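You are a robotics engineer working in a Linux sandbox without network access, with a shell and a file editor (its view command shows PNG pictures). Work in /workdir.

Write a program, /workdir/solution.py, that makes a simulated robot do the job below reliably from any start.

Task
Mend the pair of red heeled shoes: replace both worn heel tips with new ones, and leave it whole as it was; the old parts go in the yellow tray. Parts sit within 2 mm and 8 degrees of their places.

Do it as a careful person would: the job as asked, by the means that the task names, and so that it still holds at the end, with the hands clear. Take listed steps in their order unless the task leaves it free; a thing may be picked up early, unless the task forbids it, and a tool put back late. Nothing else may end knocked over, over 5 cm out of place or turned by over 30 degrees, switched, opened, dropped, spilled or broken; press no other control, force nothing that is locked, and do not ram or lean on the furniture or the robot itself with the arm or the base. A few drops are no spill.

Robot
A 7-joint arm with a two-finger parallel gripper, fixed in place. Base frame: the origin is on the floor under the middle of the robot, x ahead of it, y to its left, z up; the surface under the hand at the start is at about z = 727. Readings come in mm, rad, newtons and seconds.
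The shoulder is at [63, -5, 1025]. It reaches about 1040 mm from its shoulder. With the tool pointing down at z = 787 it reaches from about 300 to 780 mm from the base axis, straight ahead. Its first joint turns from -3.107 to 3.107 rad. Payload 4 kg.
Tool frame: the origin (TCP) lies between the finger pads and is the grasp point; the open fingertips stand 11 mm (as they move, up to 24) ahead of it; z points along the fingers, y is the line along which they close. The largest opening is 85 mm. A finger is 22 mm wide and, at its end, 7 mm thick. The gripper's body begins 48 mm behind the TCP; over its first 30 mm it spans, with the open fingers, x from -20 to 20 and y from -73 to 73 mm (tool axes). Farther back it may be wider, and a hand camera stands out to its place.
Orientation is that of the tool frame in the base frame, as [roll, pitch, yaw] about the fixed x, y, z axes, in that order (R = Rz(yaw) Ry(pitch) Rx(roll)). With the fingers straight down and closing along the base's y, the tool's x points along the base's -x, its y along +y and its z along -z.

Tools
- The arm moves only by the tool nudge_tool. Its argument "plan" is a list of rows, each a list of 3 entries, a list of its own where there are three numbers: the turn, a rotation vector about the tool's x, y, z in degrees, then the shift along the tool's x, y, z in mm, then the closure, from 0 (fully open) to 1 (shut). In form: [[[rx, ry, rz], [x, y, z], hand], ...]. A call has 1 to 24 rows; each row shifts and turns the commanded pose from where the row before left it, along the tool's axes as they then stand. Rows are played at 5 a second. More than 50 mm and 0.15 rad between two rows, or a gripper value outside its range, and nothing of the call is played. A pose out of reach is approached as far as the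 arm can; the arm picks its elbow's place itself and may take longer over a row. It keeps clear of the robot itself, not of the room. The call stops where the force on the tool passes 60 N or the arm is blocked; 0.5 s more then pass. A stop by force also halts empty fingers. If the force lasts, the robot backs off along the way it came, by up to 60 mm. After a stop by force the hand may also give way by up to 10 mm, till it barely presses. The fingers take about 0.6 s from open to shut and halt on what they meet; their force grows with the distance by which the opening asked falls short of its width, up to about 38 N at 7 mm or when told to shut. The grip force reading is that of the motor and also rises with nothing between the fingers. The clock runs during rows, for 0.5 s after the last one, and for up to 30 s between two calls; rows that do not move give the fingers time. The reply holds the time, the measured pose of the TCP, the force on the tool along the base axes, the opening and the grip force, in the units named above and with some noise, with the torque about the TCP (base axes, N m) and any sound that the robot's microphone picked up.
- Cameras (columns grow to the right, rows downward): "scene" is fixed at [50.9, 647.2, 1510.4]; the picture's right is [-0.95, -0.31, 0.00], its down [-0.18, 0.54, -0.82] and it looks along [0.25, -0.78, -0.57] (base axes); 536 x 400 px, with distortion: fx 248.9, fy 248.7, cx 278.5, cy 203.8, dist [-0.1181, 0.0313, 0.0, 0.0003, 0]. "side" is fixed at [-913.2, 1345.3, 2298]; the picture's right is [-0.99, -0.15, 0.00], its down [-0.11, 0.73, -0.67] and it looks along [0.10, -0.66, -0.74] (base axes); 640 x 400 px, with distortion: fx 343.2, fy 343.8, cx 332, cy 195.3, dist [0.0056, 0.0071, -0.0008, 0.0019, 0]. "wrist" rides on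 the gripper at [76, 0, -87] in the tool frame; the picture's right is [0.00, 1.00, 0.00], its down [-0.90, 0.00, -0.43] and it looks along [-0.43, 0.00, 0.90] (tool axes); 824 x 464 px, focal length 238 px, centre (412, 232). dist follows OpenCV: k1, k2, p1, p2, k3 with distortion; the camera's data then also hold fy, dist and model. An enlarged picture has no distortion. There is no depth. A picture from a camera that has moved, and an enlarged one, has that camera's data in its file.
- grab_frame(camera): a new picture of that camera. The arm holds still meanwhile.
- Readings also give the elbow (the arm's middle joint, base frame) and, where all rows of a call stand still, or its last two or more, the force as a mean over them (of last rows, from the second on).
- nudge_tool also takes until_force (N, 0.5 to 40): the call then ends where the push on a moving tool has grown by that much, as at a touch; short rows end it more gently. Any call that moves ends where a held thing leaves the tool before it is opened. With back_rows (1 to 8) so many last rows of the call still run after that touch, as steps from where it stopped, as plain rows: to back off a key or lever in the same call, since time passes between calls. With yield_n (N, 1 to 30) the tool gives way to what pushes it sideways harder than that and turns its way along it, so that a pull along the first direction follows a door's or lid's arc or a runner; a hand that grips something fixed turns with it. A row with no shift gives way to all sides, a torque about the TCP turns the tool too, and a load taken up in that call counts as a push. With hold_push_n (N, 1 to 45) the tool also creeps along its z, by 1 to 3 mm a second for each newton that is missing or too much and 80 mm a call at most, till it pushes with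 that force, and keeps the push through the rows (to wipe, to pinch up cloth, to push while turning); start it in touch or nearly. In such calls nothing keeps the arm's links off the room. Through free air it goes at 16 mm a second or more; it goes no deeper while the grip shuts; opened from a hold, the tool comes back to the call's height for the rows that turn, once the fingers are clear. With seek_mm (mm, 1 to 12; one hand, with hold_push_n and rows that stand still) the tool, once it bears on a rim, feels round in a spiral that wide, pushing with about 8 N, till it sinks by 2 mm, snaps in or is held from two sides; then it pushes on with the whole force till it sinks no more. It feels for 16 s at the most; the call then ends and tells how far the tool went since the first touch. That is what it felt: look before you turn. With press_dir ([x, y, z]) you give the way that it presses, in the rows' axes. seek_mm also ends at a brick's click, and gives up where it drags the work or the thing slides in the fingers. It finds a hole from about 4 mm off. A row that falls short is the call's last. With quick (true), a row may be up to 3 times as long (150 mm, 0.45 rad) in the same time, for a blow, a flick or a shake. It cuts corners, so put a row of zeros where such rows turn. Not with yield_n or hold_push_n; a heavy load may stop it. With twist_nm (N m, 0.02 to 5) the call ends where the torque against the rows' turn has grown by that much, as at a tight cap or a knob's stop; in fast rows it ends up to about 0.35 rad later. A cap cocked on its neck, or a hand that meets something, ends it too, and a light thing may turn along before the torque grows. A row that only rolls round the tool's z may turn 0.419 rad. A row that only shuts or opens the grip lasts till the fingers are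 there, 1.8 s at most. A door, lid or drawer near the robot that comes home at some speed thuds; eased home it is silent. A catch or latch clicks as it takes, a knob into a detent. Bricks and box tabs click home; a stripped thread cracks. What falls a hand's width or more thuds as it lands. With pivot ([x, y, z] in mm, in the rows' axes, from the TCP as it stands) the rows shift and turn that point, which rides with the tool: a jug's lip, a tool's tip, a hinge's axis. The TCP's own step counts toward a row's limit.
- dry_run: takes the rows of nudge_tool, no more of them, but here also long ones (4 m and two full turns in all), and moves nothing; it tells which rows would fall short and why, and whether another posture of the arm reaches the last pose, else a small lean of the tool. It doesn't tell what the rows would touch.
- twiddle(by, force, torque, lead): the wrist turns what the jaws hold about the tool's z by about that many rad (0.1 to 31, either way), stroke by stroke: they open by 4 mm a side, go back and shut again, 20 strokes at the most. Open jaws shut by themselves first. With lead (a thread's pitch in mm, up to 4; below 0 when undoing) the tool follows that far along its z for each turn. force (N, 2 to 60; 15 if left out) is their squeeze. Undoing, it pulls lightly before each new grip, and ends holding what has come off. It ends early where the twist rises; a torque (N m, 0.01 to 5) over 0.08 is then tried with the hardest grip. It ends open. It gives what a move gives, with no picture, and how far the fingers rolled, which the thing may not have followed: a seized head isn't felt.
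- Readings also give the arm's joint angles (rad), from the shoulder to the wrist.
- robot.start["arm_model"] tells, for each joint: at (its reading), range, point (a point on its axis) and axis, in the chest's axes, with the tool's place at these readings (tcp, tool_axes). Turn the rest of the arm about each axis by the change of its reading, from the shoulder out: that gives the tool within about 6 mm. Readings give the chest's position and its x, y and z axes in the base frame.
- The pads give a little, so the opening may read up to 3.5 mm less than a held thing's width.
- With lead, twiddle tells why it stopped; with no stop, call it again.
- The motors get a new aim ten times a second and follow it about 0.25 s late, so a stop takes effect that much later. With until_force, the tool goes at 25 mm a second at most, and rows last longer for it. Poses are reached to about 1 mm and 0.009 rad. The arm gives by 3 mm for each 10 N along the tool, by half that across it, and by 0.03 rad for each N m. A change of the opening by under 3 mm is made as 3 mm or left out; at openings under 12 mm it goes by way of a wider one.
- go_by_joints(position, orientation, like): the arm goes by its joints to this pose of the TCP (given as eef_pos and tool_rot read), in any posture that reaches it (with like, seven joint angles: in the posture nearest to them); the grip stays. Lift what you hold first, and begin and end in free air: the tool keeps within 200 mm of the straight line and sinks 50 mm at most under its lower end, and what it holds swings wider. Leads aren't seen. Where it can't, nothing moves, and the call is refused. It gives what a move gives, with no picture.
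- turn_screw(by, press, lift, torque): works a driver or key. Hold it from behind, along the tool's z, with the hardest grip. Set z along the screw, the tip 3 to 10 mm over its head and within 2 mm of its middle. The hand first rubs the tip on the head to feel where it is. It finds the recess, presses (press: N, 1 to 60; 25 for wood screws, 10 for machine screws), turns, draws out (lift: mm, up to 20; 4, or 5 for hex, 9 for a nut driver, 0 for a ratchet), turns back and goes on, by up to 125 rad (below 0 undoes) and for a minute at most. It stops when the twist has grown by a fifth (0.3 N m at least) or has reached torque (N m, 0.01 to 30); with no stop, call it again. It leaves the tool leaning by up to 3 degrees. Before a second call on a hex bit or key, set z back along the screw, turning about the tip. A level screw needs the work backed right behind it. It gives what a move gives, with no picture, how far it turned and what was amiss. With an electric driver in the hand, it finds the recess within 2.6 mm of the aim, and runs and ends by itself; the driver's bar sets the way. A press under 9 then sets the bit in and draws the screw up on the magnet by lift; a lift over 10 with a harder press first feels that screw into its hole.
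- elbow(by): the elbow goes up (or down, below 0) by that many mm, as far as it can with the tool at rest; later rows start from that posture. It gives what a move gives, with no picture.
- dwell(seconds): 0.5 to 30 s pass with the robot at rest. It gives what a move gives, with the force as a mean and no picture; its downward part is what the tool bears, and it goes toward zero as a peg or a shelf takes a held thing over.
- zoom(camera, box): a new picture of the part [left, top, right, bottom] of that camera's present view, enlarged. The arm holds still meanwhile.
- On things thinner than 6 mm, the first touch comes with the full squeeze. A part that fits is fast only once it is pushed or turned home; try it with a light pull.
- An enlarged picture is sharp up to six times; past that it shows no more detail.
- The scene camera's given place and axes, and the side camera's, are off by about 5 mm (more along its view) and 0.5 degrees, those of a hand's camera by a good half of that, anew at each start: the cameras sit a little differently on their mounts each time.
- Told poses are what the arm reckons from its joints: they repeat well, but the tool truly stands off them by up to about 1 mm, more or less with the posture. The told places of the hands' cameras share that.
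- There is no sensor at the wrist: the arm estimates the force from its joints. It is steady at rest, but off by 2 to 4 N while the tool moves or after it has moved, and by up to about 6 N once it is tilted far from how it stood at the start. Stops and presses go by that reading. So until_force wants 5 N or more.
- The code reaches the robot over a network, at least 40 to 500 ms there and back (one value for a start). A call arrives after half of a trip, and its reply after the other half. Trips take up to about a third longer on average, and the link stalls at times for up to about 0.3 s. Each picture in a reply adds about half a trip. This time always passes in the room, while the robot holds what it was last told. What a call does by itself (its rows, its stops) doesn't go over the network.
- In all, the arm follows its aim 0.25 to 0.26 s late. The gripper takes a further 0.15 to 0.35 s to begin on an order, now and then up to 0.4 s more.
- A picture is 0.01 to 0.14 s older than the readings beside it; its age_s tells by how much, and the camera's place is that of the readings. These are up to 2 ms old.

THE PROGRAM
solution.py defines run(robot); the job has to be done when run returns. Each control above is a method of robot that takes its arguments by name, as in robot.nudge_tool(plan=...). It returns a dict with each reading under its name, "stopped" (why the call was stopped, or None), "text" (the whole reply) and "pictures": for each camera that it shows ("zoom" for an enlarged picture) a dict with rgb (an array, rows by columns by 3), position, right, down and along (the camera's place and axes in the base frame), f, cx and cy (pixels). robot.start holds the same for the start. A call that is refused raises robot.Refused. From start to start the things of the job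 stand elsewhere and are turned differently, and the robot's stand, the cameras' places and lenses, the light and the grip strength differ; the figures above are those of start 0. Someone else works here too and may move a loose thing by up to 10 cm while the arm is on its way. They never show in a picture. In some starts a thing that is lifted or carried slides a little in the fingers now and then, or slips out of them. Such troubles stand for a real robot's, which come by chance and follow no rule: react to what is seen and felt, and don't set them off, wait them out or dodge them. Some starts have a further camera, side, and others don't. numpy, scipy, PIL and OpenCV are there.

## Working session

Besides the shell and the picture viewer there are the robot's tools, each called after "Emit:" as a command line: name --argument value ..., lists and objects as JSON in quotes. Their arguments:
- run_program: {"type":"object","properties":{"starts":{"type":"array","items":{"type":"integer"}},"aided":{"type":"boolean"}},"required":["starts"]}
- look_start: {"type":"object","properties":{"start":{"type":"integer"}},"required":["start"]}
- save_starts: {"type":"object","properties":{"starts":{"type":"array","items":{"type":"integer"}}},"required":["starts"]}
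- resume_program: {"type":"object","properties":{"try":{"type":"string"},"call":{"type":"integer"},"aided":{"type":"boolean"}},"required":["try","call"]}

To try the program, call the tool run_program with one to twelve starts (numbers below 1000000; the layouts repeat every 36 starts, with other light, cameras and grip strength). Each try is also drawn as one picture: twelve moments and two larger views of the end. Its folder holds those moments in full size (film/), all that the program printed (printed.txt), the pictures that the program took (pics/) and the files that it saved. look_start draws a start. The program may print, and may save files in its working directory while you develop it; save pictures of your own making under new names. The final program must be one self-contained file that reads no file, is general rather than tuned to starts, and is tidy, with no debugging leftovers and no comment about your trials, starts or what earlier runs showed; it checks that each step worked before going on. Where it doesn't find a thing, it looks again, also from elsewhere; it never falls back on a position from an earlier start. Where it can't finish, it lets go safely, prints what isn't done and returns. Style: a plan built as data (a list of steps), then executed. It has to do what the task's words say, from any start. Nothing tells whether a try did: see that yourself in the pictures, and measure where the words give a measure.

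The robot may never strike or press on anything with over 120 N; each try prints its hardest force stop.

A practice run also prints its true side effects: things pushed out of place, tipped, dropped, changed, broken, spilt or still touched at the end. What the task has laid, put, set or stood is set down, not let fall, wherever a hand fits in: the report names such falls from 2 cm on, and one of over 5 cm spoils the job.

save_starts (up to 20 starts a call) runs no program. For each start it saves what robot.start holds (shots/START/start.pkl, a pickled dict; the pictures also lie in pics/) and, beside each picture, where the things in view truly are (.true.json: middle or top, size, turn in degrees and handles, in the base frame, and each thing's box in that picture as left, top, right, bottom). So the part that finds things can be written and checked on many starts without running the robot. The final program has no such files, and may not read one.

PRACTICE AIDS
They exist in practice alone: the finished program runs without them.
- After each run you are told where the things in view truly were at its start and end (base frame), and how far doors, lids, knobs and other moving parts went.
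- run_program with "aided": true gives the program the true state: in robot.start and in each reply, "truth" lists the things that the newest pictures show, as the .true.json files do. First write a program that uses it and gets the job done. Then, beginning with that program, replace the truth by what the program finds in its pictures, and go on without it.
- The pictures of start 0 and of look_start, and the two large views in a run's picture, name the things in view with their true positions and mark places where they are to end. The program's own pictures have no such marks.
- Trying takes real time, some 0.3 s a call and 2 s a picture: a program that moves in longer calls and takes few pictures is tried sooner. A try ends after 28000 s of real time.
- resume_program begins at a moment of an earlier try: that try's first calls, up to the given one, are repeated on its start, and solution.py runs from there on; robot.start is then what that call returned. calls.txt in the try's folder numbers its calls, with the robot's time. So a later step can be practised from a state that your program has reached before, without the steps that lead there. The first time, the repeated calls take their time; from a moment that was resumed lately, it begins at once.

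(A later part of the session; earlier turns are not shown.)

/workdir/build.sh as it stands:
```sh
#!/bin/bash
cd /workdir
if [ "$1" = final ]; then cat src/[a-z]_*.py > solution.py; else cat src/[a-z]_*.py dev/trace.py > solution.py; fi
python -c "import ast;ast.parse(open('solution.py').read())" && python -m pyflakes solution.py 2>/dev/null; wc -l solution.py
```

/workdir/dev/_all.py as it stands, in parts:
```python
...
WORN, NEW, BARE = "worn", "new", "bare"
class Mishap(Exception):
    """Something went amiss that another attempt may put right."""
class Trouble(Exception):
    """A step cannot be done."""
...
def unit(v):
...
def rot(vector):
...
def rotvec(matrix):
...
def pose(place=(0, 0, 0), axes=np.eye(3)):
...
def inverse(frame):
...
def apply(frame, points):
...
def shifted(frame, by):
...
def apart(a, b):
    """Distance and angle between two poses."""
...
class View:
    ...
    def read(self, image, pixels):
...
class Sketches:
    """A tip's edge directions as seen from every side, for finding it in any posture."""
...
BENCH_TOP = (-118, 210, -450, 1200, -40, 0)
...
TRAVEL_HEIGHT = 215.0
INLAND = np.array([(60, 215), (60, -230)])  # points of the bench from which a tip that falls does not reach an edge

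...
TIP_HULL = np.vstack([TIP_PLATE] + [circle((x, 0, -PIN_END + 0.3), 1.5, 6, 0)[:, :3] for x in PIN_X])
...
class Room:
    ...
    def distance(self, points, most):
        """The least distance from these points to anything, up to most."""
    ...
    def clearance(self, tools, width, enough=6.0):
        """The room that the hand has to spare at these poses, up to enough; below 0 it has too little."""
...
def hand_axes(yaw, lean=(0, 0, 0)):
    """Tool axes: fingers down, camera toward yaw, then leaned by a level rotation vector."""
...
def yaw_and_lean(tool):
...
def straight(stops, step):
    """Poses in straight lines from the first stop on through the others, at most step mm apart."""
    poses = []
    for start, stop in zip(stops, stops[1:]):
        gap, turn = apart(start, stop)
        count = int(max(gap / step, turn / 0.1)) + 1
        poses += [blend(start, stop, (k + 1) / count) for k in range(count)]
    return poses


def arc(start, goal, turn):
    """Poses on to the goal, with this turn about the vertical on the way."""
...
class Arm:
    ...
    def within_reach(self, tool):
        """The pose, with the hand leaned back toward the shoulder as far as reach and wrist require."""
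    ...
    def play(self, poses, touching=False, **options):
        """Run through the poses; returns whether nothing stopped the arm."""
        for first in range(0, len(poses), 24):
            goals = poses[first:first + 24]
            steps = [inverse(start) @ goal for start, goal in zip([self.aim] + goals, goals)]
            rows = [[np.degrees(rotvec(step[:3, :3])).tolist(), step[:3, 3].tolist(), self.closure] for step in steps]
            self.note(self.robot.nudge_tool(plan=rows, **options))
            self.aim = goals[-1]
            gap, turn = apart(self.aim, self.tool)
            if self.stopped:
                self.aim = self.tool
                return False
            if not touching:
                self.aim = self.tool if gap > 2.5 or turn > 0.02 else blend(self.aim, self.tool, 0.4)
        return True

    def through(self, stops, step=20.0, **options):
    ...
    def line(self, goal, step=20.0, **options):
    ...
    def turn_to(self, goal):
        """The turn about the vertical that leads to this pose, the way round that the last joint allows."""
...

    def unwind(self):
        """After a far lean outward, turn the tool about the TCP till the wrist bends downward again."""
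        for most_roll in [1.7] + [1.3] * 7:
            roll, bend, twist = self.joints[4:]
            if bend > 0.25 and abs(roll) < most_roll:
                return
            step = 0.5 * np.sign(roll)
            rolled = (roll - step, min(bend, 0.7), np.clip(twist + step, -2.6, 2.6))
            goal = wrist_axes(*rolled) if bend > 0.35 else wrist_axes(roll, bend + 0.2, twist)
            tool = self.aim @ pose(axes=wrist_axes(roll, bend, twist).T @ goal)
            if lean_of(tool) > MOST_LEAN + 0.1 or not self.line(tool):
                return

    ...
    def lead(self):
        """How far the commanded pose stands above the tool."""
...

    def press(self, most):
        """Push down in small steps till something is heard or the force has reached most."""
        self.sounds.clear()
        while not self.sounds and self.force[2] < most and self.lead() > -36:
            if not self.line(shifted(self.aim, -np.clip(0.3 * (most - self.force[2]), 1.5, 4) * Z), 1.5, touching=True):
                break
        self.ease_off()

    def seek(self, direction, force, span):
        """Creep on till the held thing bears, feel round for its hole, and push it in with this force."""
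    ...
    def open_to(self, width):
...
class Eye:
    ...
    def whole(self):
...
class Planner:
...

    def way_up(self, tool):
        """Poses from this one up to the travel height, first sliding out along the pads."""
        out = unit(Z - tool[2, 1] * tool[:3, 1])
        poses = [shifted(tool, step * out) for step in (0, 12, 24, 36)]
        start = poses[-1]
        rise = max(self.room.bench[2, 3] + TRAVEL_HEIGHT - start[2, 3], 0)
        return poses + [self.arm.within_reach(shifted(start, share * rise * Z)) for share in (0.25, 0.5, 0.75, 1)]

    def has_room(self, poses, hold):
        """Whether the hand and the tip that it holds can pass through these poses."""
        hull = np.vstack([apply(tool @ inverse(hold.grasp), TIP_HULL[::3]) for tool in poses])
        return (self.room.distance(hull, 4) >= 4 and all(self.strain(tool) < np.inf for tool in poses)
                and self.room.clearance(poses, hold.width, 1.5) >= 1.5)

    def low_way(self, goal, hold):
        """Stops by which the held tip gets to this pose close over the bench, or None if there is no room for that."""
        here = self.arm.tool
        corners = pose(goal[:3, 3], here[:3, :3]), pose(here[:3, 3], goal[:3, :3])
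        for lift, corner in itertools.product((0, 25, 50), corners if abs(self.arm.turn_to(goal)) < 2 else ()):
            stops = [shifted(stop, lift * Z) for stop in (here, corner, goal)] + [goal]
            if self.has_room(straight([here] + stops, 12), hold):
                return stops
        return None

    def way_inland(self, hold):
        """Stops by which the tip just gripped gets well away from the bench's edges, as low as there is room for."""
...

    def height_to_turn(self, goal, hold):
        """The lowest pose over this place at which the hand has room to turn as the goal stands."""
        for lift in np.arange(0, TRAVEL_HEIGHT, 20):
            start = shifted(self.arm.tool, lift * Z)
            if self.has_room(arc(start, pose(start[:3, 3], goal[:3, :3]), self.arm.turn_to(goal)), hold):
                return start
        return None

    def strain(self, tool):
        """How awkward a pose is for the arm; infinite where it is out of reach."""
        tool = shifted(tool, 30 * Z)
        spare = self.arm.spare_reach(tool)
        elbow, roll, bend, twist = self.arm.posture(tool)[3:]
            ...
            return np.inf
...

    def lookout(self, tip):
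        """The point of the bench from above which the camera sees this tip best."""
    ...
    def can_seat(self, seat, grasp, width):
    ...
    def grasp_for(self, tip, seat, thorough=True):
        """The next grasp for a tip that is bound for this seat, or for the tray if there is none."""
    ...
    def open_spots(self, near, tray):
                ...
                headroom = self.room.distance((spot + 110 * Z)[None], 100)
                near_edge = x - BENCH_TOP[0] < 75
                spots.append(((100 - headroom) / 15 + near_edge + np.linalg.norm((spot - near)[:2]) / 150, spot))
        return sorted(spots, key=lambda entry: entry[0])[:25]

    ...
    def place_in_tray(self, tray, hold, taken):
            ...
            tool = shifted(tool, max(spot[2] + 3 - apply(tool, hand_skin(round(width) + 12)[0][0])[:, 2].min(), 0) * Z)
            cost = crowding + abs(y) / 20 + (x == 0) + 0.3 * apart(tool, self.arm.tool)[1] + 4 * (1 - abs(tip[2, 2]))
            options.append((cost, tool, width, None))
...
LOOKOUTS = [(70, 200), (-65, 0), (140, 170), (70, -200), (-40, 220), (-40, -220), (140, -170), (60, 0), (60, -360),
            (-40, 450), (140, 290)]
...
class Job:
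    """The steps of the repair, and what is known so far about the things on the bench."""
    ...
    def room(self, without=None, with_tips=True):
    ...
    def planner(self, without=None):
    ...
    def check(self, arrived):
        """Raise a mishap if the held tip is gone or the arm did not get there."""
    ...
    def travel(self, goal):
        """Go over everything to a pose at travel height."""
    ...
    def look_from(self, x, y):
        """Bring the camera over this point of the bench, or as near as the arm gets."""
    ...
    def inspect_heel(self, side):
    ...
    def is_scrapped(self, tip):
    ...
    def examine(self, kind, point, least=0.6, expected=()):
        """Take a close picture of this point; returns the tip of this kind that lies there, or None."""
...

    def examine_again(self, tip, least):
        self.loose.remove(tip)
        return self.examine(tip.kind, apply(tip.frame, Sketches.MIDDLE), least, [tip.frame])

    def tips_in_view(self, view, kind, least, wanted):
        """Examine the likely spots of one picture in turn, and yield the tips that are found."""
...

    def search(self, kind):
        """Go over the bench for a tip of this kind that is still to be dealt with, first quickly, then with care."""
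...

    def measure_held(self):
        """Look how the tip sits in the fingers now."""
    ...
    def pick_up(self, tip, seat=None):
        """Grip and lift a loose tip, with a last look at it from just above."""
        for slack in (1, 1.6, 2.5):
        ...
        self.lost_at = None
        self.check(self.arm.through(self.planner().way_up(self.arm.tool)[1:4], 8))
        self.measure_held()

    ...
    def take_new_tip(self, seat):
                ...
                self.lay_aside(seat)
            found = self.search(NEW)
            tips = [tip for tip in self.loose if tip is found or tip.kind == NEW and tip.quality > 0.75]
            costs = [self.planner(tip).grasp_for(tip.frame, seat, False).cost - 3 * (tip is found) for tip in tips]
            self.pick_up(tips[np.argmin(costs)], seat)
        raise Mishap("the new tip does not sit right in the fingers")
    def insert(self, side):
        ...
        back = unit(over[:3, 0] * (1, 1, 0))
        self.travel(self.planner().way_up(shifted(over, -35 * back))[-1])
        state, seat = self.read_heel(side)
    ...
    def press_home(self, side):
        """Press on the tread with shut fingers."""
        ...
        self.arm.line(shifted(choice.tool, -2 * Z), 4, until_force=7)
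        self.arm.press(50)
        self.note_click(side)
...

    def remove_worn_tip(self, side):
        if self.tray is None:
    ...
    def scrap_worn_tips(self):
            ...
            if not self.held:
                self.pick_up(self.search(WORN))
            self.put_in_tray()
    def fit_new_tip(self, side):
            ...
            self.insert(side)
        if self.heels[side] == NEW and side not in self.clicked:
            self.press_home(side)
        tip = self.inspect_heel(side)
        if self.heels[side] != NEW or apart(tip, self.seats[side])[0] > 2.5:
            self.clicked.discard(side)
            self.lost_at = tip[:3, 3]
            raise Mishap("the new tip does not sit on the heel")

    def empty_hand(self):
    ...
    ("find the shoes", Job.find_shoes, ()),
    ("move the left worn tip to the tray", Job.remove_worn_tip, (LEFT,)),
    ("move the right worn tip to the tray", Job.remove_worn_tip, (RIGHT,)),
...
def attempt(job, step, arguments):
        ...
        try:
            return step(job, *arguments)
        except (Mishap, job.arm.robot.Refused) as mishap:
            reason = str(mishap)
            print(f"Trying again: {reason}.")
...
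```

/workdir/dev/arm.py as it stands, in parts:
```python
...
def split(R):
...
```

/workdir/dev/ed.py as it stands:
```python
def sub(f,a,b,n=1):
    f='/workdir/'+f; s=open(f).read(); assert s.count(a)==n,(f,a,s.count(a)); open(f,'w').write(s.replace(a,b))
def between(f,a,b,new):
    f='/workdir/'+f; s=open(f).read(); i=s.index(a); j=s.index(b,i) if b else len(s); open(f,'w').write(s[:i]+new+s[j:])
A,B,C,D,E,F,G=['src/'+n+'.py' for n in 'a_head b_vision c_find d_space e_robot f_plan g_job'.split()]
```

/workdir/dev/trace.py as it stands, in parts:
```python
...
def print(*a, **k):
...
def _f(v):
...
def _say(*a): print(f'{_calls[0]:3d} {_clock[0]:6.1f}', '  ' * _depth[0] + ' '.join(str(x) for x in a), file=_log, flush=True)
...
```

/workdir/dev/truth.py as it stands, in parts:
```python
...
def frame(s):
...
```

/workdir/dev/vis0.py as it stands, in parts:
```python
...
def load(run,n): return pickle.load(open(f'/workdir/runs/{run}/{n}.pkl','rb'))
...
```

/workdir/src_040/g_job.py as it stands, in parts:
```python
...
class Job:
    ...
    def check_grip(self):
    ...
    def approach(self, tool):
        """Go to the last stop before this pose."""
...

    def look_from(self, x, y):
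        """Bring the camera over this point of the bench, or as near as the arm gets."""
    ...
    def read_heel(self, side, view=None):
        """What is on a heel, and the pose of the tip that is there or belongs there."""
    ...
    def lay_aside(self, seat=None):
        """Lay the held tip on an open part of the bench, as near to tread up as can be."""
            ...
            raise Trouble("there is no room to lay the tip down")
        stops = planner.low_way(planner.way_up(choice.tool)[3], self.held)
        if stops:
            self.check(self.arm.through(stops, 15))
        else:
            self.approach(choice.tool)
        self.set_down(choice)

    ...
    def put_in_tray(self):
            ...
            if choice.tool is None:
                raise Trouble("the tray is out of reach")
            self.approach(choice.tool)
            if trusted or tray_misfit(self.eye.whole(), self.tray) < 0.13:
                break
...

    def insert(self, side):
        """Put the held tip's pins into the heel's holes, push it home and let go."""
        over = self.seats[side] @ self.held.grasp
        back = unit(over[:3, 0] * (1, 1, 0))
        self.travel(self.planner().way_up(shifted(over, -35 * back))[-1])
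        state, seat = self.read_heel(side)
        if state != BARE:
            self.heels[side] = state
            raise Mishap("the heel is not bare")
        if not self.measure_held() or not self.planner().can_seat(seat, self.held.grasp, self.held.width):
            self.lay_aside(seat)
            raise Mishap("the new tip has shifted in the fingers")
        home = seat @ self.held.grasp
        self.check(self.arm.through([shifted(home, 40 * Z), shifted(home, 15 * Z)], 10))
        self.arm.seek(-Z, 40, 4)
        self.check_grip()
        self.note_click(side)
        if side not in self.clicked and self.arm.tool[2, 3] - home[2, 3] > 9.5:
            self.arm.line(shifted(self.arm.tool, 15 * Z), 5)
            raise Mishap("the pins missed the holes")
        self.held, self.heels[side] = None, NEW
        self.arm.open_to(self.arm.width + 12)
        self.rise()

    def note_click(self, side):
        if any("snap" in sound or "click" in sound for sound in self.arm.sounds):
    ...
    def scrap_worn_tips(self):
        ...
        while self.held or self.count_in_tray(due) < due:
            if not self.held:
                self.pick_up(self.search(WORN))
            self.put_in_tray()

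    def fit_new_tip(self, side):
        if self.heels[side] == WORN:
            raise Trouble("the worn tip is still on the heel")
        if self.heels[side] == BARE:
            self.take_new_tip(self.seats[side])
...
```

```bash
cd /workdir/dev && python - <<'EOF'
from ed import *
sub(D, '(60, -230)])', '(60, -320)])')
between(F, '    def has_room(self, poses, hold):', '    def low_way', '''    def has_room(self, poses, hold, spare=1.5):
        """Whether the hand and the tip that it holds can pass through these poses."""
        hull = np.vstack([apply(tool @ inverse(hold.grasp), TIP_HULL[::3]) for tool in poses])
        return (self.room.distance(hull, 4) >= 4 and all(self.strain(tool) < np.inf for tool in poses)
                and self.room.clearance(poses, hold.width, spare) >= spare)

''')
between(F, '    def height_to_turn', '    def strain', '''    def low_turn(self, goal, hold):
        """Poses that turn the hand to the goal's heading on the spot, as low as there is room for; none if there isn't."""
        here, axes = self.arm.tool, hand_axes(yaw_and_lean(goal)[0])
        for lift in np.arange(0, self.room.bench[2, 3] + TRAVEL_HEIGHT - here[2, 3], 20):
            start = shifted(here, lift * Z)
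            end = self.arm.within_reach(pose(start[:3, 3], axes))
            rising, turning = straight([here, start], 25), arc(start, end, self.arm.turn_to(end))
            if self.has_room(turning, hold, 6) and self.has_room(rising, hold):
                return rising + turning
        return []

''')
sub(F, '''                near_edge = x - BENCH_TOP[0] < 75
                spots.append(((100 - headroom) / 15 + near_edge + np.linalg.norm((spot - near)[:2]) / 150, spot))''',
'''                exposure = max(150 - (x - BENCH_TOP[0]), 0) / 40
                spots.append(((100 - headroom) / 15 + exposure + np.linalg.norm((spot - near)[:2]) / 150, spot))''')
between(E, '    def unwind(self):', '            step = 0.5 * np.sign(roll)', '''    def is_wound(self, most_roll=1.7):
        """Whether the wrist is straight or bends upward, as after a far lean outward."""
        return self.joints[5] <= 0.25 or abs(self.joints[4]) >= most_roll

    def unwind(self):
        """Turn the tool about the TCP till the wrist bends downward again."""
        for most_roll in [1.7] + [1.3] * 7:
            if not self.is_wound(most_roll):
                return
            roll, bend, twist = self.joints[4:]
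''')
between(E, '    def press(self, most):', '            if not self.line(shifted(self.aim, -np.clip', '''    def press(self, least, most):
        """Push down in small steps with the least force, and on till something is heard or it has reached most."""
        self.sounds.clear()
        while self.force[2] < (least if self.sounds else most) and self.lead() > -36:
''')
sub(G, 'self.arm.press(50)', 'self.arm.press(30, 50)')
between(G, '    def examine_again', '    def tips_in_view', '''    def examine_again(self, tip, least):
        self.loose = [other for other in self.loose if other is not tip]
        return self.examine(tip.kind, apply(tip.frame, Sketches.MIDDLE), least, [tip.frame])

''')
between(G, '    def search(self, kind):', '    def measure_held', '''    def search(self, kind, count):
        """Go over the bench for so many tips of this kind that are still to be dealt with, first quickly, then with care."""
        def wanted(point):
            return (np.linalg.norm(point - apply(self.bench, (*spot, 0))) < 260
                    and all(np.linalg.norm(point - tip.frame[:3, 3]) > 22 for tip in found))

        known = [tip.frame[:3, 3] for tip in reversed(self.loose) if tip.kind == kind and not self.is_scrapped(tip)]
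        hints = [self.planner().lookout(pose(point)) for point in [self.lost_at] + known if point is not None]
        self.loose, found = [tip for tip in self.loose if tip.kind != kind or self.is_scrapped(tip)], []
        for (least, sure), spot in itertools.product(((0.28, 0.69), (0.14, 0.6)), hints + LOOKOUTS):
            self.look_from(*spot)
            for glimpse in itertools.filterfalse(self.is_scrapped, list(self.tips_in_view(self.eye.whole(), kind, least, wanted))):
                self.look_from(*self.planner().lookout(glimpse.frame))
                found = [tip for tip in found + [self.examine_again(glimpse, sure)] if tip in self.loose]
                if len(found) == count:
                    return found
        if not found:
            raise Trouble(f"no loose {kind} tip is in sight")
        return found

''')
sub(G, '''        self.check(self.arm.through(self.planner().way_up(self.arm.tool)[1:4], 8))
        self.measure_held()''', '''        self.check(self.arm.through(self.planner().way_inland(self.held)))
        self.measure_held()''')
sub(G, '"""Grip and lift a loose tip, with a last look at it from just above."""', '"""Grip a loose tip, after a last look at it from just above, and carry it away from the bench\'s edges."""')
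sub(G, '''            found = self.search(NEW)
            tips = [tip for tip in self.loose if tip is found or tip.kind == NEW and tip.quality > 0.75]
            costs = [self.planner(tip).grasp_for(tip.frame, seat, False).cost - 3 * (tip is found) for tip in tips]
            self.pick_up(tips[np.argmin(costs)], seat)''', '''            tips = self.find_new_tips()
            costs = [self.planner(tip).grasp_for(tip.frame, seat, False).cost + 50 * max(0.78 - tip.quality, 0) for tip in tips]
            self.pick_up(tips[np.argmin(costs)], seat)''')
sub(G, '''        self.travel(self.planner().way_up(shifted(over, -35 * back))[-1])''', '''        if abs(self.arm.turn_to(over)) > 0.5 and not self.arm.is_wound():
            self.check(self.arm.play(self.planner().low_turn(over, self.held)))
        self.travel(self.planner().way_up(shifted(over, -35 * back))[-1])''')
sub(G, 'self.pick_up(self.search(WORN))', 'self.pick_up(*self.search(WORN, 1))')
sub(G, '''    def remove_worn_tip(self, side):''', '''    def find_new_tips(self):
        return self.search(NEW, sum(state != NEW for state in self.heels.values()))

    def remove_worn_tip(self, side):''')
between(G, '        if self.heels[side] == NEW and side not in self.clicked:', '            self.clicked.discard(side)', '''        tip = self.inspect_heel(side)
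        if self.heels[side] == NEW and (side not in self.clicked or tip[2, 3] - self.seats[side][2, 3] > 1.0):
            self.press_home(side)
            tip = self.inspect_heel(side)
        if self.heels[side] != NEW or apart(tip, self.seats[side])[0] > 2.2:
''')
sub(G, '''    ("move the left worn''', '''    ("find the new tips", Job.find_new_tips, ()),
    ("move the left worn''')
sub(G, '''            return step(job, *arguments)
''', '''            step(job, *arguments)
            return None
''')
s=open('trace.py').read()
s+='''
def _wtrace(name):
    f = getattr(Planner, name)
    def g(self, *a):
        r = f(self, *a); _say(name, len(r), *[_f(p[:3, 3]) for p in r[-3:]]); return r
    setattr(Planner, name, g)
for _n in ('way_inland', 'low_turn'): _wtrace(_n)
'''
open('trace.py','w').write(s)
EOF
cd .. && ./build.sh
```

```text
1875 solution.py
```

Emit:
run_program --starts '[82]'

```text
start 82: the program ran to its end; ended at 313 s after 209 calls; force stops 0; side effects: ht tip0 on the floor; picture: runs/046_start82/film.png
truly, at the start (base frame, mm): black heel tip middle [495.0, 87.0, 737.0], turned -102.0 degrees; black heel tip middle [589.0, 222.0, 739.0], turned 80.0 degrees; worn heel tip middle [555.0, 51.0, 868.0], turned -1.0 degrees; worn heel tip middle [557.0, 155.0, 868.0], turned -1.0 degrees; scrap top [574.0, -98.0, 732.0], turned -91.0 degrees; yellow tray middle [574.0, -98.0, 742.0], turned -91.0 degrees
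truly, at the end (base frame, mm): black heel tip middle [-72.0, 758.0, 15.0], turned 37.0 degrees; black heel tip middle [557.0, 155.0, 868.0], turned -1.0 degrees; worn heel tip middle [604.0, -99.0, 742.0], turned -1.0 degrees; worn heel tip middle [545.0, -98.0, 742.0], turned -1.0 degrees; scrap top [574.0, -98.0, 732.0], turned -91.0 degrees; yellow tray middle [574.0, -98.0, 742.0], turned -91.0 degrees; blue centre cleat middle [506.0, 421.0, 747.0], turned -91.0 degrees; short orange stud middle [507.0, 467.0, 748.0], turned -91.0 degrees
Trying again: a new tip slipped out of the fingers.
Not done: fit a new tip on the right heel (no loose new tip is in sight).
```

```bash
cd /workdir && grep -n "slipped" -B12 runs/046_start82/log.txt | cut -c1-250 | sed 's/  */ /g'; grep "way_inland\|low_turn" runs/046_start82/log.txt | sed 's/  */ /g'
```

```text
111-108 165.2 approach <[-68.8 -15.8 33.9] [179. 15. 170.]>
112-112 175.8 find_tip <[-66. -15.1 17. ] [ 35. 4. -98.]> agree 0.90 tone 3.95
113-112 175.8 examine new [-64.2 -16.3 13.1] 0.50 (<[-66.7 -15.9 16.8] [ 35. 1. -100.]>) -> Tip(new,<[-66.4 -15. 17.6] [ 35. 4. -98.]>)
114-112 175.8 close_on new <[-66.4 -15. 17.6] [ 35. 4. -98.]> <[-68.6 -15.8 34.6] [176. 14. 171.]> 34.00
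115-115 180.9 held [ 2.3 -0.3 17.8] [15.5 15.6 89. ] w 32.8
116-115 180.9 way_inland 4 [-68.9 122.1 47.3] [-68.9 122.1 71.3] [ 59.9 214.3 71.3]
117-117 185.3 find_held moved (1.01, 0.04) agree 0.91
118-117 185.3 measure_held -> True
119-117 185.3 held [ 2.2 0.1 18.7] [17.6 14.4 89.2] w 32.8
120-117 185.3 insert -1
121-117 185.3 low_turn 39 [ 60.1 214.9 73. ] [ 60.1 214.9 73. ] [ 60.1 214.9 73. ]
122-120 198.2 ! stopped in row 11: the held thing left the tool; the commanded pose is now the measured on ['heard: thud'] F [-1.1 -0.2 0.1] w 0.0 <[ 60. 214.8 216. ] [180. 0. -90.]> aim z -142.76 
123:## Trying again: a new tip slipped out of the fingers.
 78 107.6 way_inland 7 [ 28. 129.6 107.5] [ 28. 129.6 107.5] [ 56.9 215.5 107.5]
 80 111.0 low_turn 14 [ 56.7 215.8 107.3] [ 56.7 215.8 107.3] [ 56.7 215.8 107.3]
115 180.9 way_inland 4 [-68.9 122.1 47.3] [-68.9 122.1 71.3] [ 59.9 214.3 71.3]
117 185.3 low_turn 39 [ 60.1 214.9 73. ] [ 60.1 214.9 73. ] [ 60.1 214.9 73. ]
```

```bash
cd /workdir && python - <<'EOF'
import re,glob,numpy as np
np.set_printoptions(precision=2,suppress=True)
R=[]
for f in sorted(glob.glob('runs/0*/log.txt')):
    if f[5:8] not in('027','035','036','040'): continue
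    s=open(f).read()
    for m in re.finditer(r'insert (-?1)\n(?:.*\n){0,3}?.*read_heel -?1 -> \(bare, <\[([^\]]*)\] \[([^\]]*)\].*\n.*find_held moved \(([\d.]+), ([\d.]+).*\n(?:.*\n){0,4}?.*SEEK.*first touch: \[([^\]]*)\].*<\[([^\]]*)\] \[([^\]]*)\]>',s):
        side=int(m[1]); p=np.array(m[2].split(),float)-(0,52*side,149.8)
        R.append([float(m[8].split()[2]),*p,float(m[3].split()[2]),*[float(x) for x in m[6].split(',')],float(m[4])])
R=np.array(R); print(len(R))
for q in (0,90,180,-90):
    r=R[np.abs((R[:,0]-q+180)%360-180)<30]
    print(q,len(r),'mean',r[:,1:].mean(0),'sd',r[:,1:].std(0),'max',np.abs(r[:,1:]).max(0))
EOF
python - <<'EOF'
import pickle
s=pickle.load(open('/workdir/shots/0/start.pkl','rb')); print(s['arm_model']['range'])
EOF
sed -n '/pull_off 1/,/pull_off -1/p' runs/046_start82/log.txt | cut -c1-130; sed -n 30,44p runs/046_start82/calls.txt
```

```text
90
0 25 mean [ -0.1   -0.09  -0.42   0.    -0.4   -0.05 -10.22   1.1 ] sd [0.24 0.22 0.26 0.   1.26 0.74 2.5  1.34] max [ 0.6   0.6   1.1   0.    3.6   2.4  12.9   5.48]
90 37 mean [-0.12 -0.14 -0.42  0.   -0.06  0.15 -8.55  0.86] sd [0.45 0.6  0.42 0.33 0.67 0.56 1.58 1.2 ] max [ 1.1   1.7   1.4   1.    3.    1.5  11.1   5.84]
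180 6 mean [  0.3    0.33  -0.62   0.    -0.23  -0.25 -10.1    0.77] sd [0.82 0.63 0.41 0.   0.45 0.34 1.27 0.72] max [ 1.4   1.2   1.1   0.    0.8   0.7  12.3   2.17]
-90 22 mean [ 0.22 -0.05 -0.49  0.27  0.11 -0.37 -8.92  0.91] sd [0.52 0.53 0.38 0.45 0.43 1.04 1.06 1.03] max [ 1.6   1.2   1.8   1.    1.    4.6  11.9   4.04]
[[-3.05433, 3.05433], [-2.19911, 2.19911], [-3.05433, 3.05433], [0.03491, 2.53073], [-3.05433, 3.05433], [-2.04204, 2.04204], [-3.05433, 3.05433]]
 27   31.2   pull_off 1
 27   31.2     grasp_to_pull 0.00 46.00 <[  3.   52.  165.7] [180.   0.   0.]> [ 3.   0.  15.9] lean 0 yaw 0 0.0s
 27   31.2     approach <[  3.   52.  165.7] [180.   0.   0.]>
 29   37.3     close_on worn <[  0.   52.  149.8] [0. 0. 0.]> <[  3.   52.  165.7] [180.   0.   0.]> 34.00
 32   41.8       held [-2.8  0.4 16. ] [-0.1 -0.  -0. ] w 34.1
 33   43.3       ! None ['heard: pop'] F [ 0.5 -0.7  2.6] w 34.1 <[  3.2  50.3 184.1] [-180.   -0.   -0.]> aim z -18.59 
 33   43.3     TUG True peak 0 dist 523 [0.3, 0.64, 0.02, 1.46, -0.02, 1.04, -0.3]
 33   43.3   put_in_tray
 33   43.3     place_in_tray 0.00 46.10 <[  -5.4 -199.5   41. ] [180.   0.   0.]>  0.0s
 33   43.3     approach <[  -5.4 -199.5   41. ] [180.   0.   0.]>
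 37   50.0     tray_misfit 0.01
 37   50.0     set_down <[  -5.4 -199.5   41. ] [180.   0.   0.]>
 38   50.0           find_held moved (2.94, 0.09) agree 0.86
 38   50.0       measure_held -> True
 38   50.0         held [-1.1 -0.  13.7] [ 0.5 -5.2 -0.4] w 34.1
 44   59.4     locate_tray -> view
 44   59.4       tray <[  20. -200.    0.] [0. 0. 0.]> 1.0 0.45137882
 45   59.4         find_tip <[  -8.6 -200.6   19.1] [-0.  0.  0.]> agree 0.96 tone 5.15
 45   59.4     examine worn [  -4. -200.   14.] -> Tip(worn,<[  -8.1 -200.6   23.5] [-0.  0.  0.]>)
 45   59.4   count_in_tray 1 -> 1
 45   59.4 remove_worn_tip -1
 45   59.4   pull_off -1
30 38.4 s nudge_tool
31 40.1 s nudge_tool
32 41.8 s nudge_tool
33 43.3 s nudge_tool
34 45.4 s nudge_tool
35 47.7 s nudge_tool
36 50.0 s nudge_tool
37 50.2 s grab_frame
38 50.5 s zoom
39 51.6 s nudge_tool
40 53.5 s nudge_tool
41 55.2 s nudge_tool
42 58.3 s nudge_tool
43 59.4 s nudge_tool
44 59.6 s grab_frame
```

```bash
cd /workdir/dev && python - <<'EOF'
from ed import *
between(F, '    def way_up(self, tool):', '    def has_room', '''    def overhead(self, tool, share=1.0):
        """The pose over this one at the travel height, or at a share of the way there."""
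        return self.arm.within_reach(shifted(tool, share * max(self.room.bench[2, 3] + TRAVEL_HEIGHT - tool[2, 3], 0) * Z))

    def way_up(self, tool):
        """Poses from this one up to the travel height, first sliding out along the pads."""
        out = unit(Z - tool[2, 1] * tool[:3, 1])
        poses = [shifted(tool, step * out) for step in (0, 12, 24, 36)]
        return poses + [self.overhead(poses[-1], share) for share in (0.25, 0.5, 0.75, 1)]

''')
between(F, '    def low_turn', '    def strain', '''    def low_turn(self, goal, hold):
        """Poses that roll the hand to the goal's heading on the spot, as low as there is room for, if there is any."""
        here = self.arm.tool
        for lift in np.arange(0, self.overhead(here)[2, 3] - here[2, 3], 20):
            end = self.arm.within_reach(pose(here[:3, 3] + lift * Z, hand_axes(yaw_and_lean(goal)[0])))
            turn = self.arm.turn_to(end)
            rolling = [end @ pose(axes=rot(angle * Z)) for angle in np.linspace(turn, 0, int(abs(turn) / 0.3) + 2)]
            rising = straight([here, rolling[0]], 30)
            if self.has_room(rolling, hold, 6) and self.has_room(rising, hold):
                return rising + rolling[1:]
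        return []

''')
sub(E, '''            rows = [[np.degrees(rotvec(step[:3, :3])).tolist(), step[:3, 3].tolist(), self.closure] for step in steps]''',
'''            rows = [[np.degrees(rotvec(step[:3, :3])).round(4).tolist(), step[:3, 3].round(4).tolist(), self.closure]
                    for step in steps]''')
sub(E, '''        count = int(max(gap / step, turn / 0.1)) + 1
''', '''        count = int(np.ceil(max(gap / step, turn / 0.1) - 1e-6))
''')
sub(G, '''    def look_from(self, x, y):''', '''    def carry(self, goal):
        """Take the held tip over everything to this pose, in a single move unless the hand has to turn."""
        planner = self.planner()
        if self.arm.is_wound() or abs(self.arm.turn_to(goal)) > 0.5:
            self.travel(planner.overhead(goal))
        self.check(self.arm.through([planner.overhead(self.arm.aim), planner.overhead(goal), goal], 40))

    def look_from(self, x, y):''')
sub(G, 'self.arm.through(self.planner().way_inland(self.held)))', 'self.arm.through(self.planner().way_inland(self.held), 30))')
sub(G, '''        stops = planner.low_way(planner.way_up(choice.tool)[3], self.held)
        if stops:
            self.check(self.arm.through(stops, 15))
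        else:
            self.approach(choice.tool)
''', '''        last_stop = planner.way_up(choice.tool)[3]
        stops = planner.low_way(last_stop, self.held)
        if stops:
            self.check(self.arm.through(stops))
        else:
            self.turn_for(last_stop)
            self.carry(last_stop)
''')
sub(G, '''                raise Trouble("the tray is out of reach")
            self.approach(choice.tool)
''', '''                raise Trouble("the tray is out of reach")
            self.carry(self.planner().way_up(choice.tool)[3])
''')
sub(G, '''    def carry(self, goal):''', '''    def turn_for(self, goal):
        """Turn the held tip the way that this pose needs it while it is still low over the bench."""
        if not self.arm.is_wound() and abs(self.arm.turn_to(goal)) > 0.4:
            self.check(self.arm.play(self.planner().low_turn(goal, self.held)))

    def carry(self, goal):''')
between(G, '    def insert(self, side):', '    def note_click', '''    def insert(self, side):
        """Put the held tip's pins into the heel's holes, push it home and let go; after a miss, measure the heel anew."""
        seat = self.seats[side]
        self.turn_for(seat @ self.held.grasp)
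        for _ in range(3):
            if not self.measure_held() or not self.planner().can_seat(seat, self.held.grasp, self.held.width):
                break
            home = seat @ self.held.grasp
            self.carry(shifted(home, 16 * Z))
            self.arm.seek(-Z, 40, 4)
            self.check_grip()
            self.note_click(side)
            if side in self.clicked or self.arm.tool[2, 3] - home[2, 3] < 9:
                self.held, self.heels[side] = None, NEW
                self.arm.open_to(self.arm.width + 12)
                return
            self.carry(shifted(home, 50 * Z - 35 * unit(home[:3, 0] * (1, 1, 0))))
            self.heels[side], seat = self.read_heel(side)
            if self.heels[side] != BARE:
                break
        self.lay_aside(seat)
        raise Mishap("the new tip did not go into the heel")

''')
sub(G, '''        if self.heels[side] == WORN:
            raise Trouble("the worn tip is still on the heel")
''', '''        if not self.held:
            self.inspect_heel(side)
        if self.heels[side] == WORN:
            self.remove_worn_tip(side)
''')
sub(F, '+ 0.3 * apart(tool, self.arm.tool)[1] + 4', '+ 0.7 * apart(tool, self.arm.tool)[1] + 4')
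EOF
cd .. && grep -n "def fit_new_tip" -A20 src/g_job.py && ./build.sh
```

```text
429:    def fit_new_tip(self, side):
430-        if not self.held:
431-            self.inspect_heel(side)
432-        if self.heels[side] == WORN:
433-            self.remove_worn_tip(side)
434-        if self.heels[side] == BARE:
435-            self.take_new_tip(self.seats[side])
436-            self.insert(side)
437-        tip = self.inspect_heel(side)
438-        if self.heels[side] == NEW and (side not in self.clicked or tip[2, 3] - self.seats[side][2, 3] > 1.0):
439-            self.press_home(side)
440-            tip = self.inspect_heel(side)
441-        if self.heels[side] != NEW or apart(tip, self.seats[side])[0] > 2.2:
442-            self.clicked.discard(side)
443-            self.lost_at = tip[:3, 3]
444-            raise Mishap("the new tip does not sit on the heel")
445-
446-    def empty_hand(self):
447-        """Lay down what a step that failed has left in the fingers, at worst on whatever is below them."""
448-        if self.held:
449-            try:
1892 solution.py
```

Emit:
run_program --starts '[82]'

```text
start 82: the program ran to its end; ended at 225 s after 145 calls; force stops 0; side effects: none; picture: runs/047_start82/film.png
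truly, at the start (base frame, mm): black heel tip middle [495.0, 87.0, 737.0], turned -102.0 degrees; black heel tip middle [589.0, 222.0, 739.0], turned 80.0 degrees; worn heel tip middle [555.0, 51.0, 868.0], turned -1.0 degrees; worn heel tip middle [557.0, 155.0, 868.0], turned -1.0 degrees; scrap top [574.0, -98.0, 732.0], turned -91.0 degrees; yellow tray middle [574.0, -98.0, 742.0], turned -91.0 degrees
truly, at the end (base frame, mm): black heel tip middle [555.0, 51.0, 868.0], turned -1.0 degrees; black heel tip middle [557.0, 155.0, 868.0], turned -1.0 degrees; worn heel tip middle [603.0, -98.0, 742.0], turned -1.0 degrees; worn heel tip middle [544.0, -97.0, 742.0], turned -1.0 degrees; scrap top [574.0, -98.0, 732.0], turned -91.0 degrees; yellow tray middle [574.0, -98.0, 742.0], turned -91.0 degrees; blue centre cleat middle [506.0, 421.0, 747.0], turned -91.0 degrees; short orange stud middle [507.0, 467.0, 748.0], turned -91.0 degrees
Both heels have new tips, and the worn ones are in the yellow tray.
```

```bash
cd /workdir && grep "held \[\|way_inland\|low_turn\|SEEK\|TUG\|set_down\|misfit" runs/047_start82/log.txt | cut -c1-170 | sed 's/  */ /g'; sed -n '118,134p' runs/047_start82/calls.txt | tr '\n' ';'
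```

```text
 32 42.9 held [-3.2 0.5 14.9] [-0.1 0.4 -0.1] w 34.1
 33 44.4 TUG True peak 0 dist 523 [0.31, 0.64, 0.02, 1.47, -0.01, 1.03, -0.3]
 35 47.5 tray_misfit 0.01
 35 47.5 set_down <[ -5. -199.3 39.9] [180. 0. 0.]>
 36 47.5 held [-1.5 0. 12.5] [ 0.5 -4.5 -0.4] w 34.1
 48 65.9 held [-3. 0.7 16.1] [-0.2 0.2 0.4] w 34.1
 49 67.6 TUG True peak 0 dist 500 [0.11, 0.59, 0.01, 1.55, -0.01, 0.99, -0.11]
 51 70.1 tray_misfit 0.01
 51 70.1 set_down <[ 52.9 -199.2 41.1] [180. 0. 0.]>
 52 70.1 held [-2.1 -0.1 15.5] [ 0.2 -7.9 -0.1] w 34.1
 76 103.0 held [-3.9 -1. 17.6] [ 0.1 -10. 0.2] w 32.5
 76 103.0 way_inland 6 [ 28.7 128.8 73.5] [ 28.7 128.8 97.5] [ 56.9 215.5 97.5]
 78 105.4 held [-3.5 0.1 17.6] [ 1.1 -10.3 0.5] w 32.5
 78 105.4 low_turn 8 [ 56.9 215.5 97.5] [ 56.9 215.5 97.5] [ 56.9 215.5 97.5]
 80 108.4 held [-3.8 0.2 18.1] [ 1.4 -10.4 0.4] w 32.5
 82 121.0 SEEK ['mean force: [-0.44, 0.17, 10.75]', 'the tool went since the first touch: [0.8, 0.1, -8.4]', 'heard: snap', 'stopped in row 3: it sank and bears agai
116 169.5 held [ 2.2 0.7 17. ] [15.6 15.7 89.2] w 32.8
116 169.5 way_inland 4 [ -67.6 -199.5 46.5] [ -67.6 -199.5 70.5] [ 59.9 -320.8 70.5]
118 173.5 held [ 1.8 0.2 17.3] [18. 15. 89.4] w 32.8
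118 173.5 low_turn 19 [ 60.8 -321.3 70.7] [ 60.8 -321.3 70.7] [ 60.8 -321.3 70.7]
120 179.2 held [ 2. 0.2 16.9] [19.3 14.4 89.1] w 32.8
122 189.8 SEEK ['mean force: [0.43, 0.98, 16.65]', 'the tool went since the first touch: [1.0, 1.4, -7.0]', 'stopped in row 3: it sank and bears again, or is held fr
118 173.7 s zoom;119 179.2 s nudge_tool;120 179.4 s zoom;121 183.1 s nudge_tool;122 189.8 s nudge_tool;123 191.4 s nudge_tool;124 193.6 s nudge_tool;125 195.5 s elbow;126 199.4 s nudge_tool;127 199.6 s zoom;128 201.5 s nudge_tool;129 202.6 s nudge_tool;130 204.0 s nudge_tool;131 207.1 s nudge_tool;132 208.4 s nudge_tool;133 209.7 s nudge_tool;134 211.0 s nudge_tool;
```

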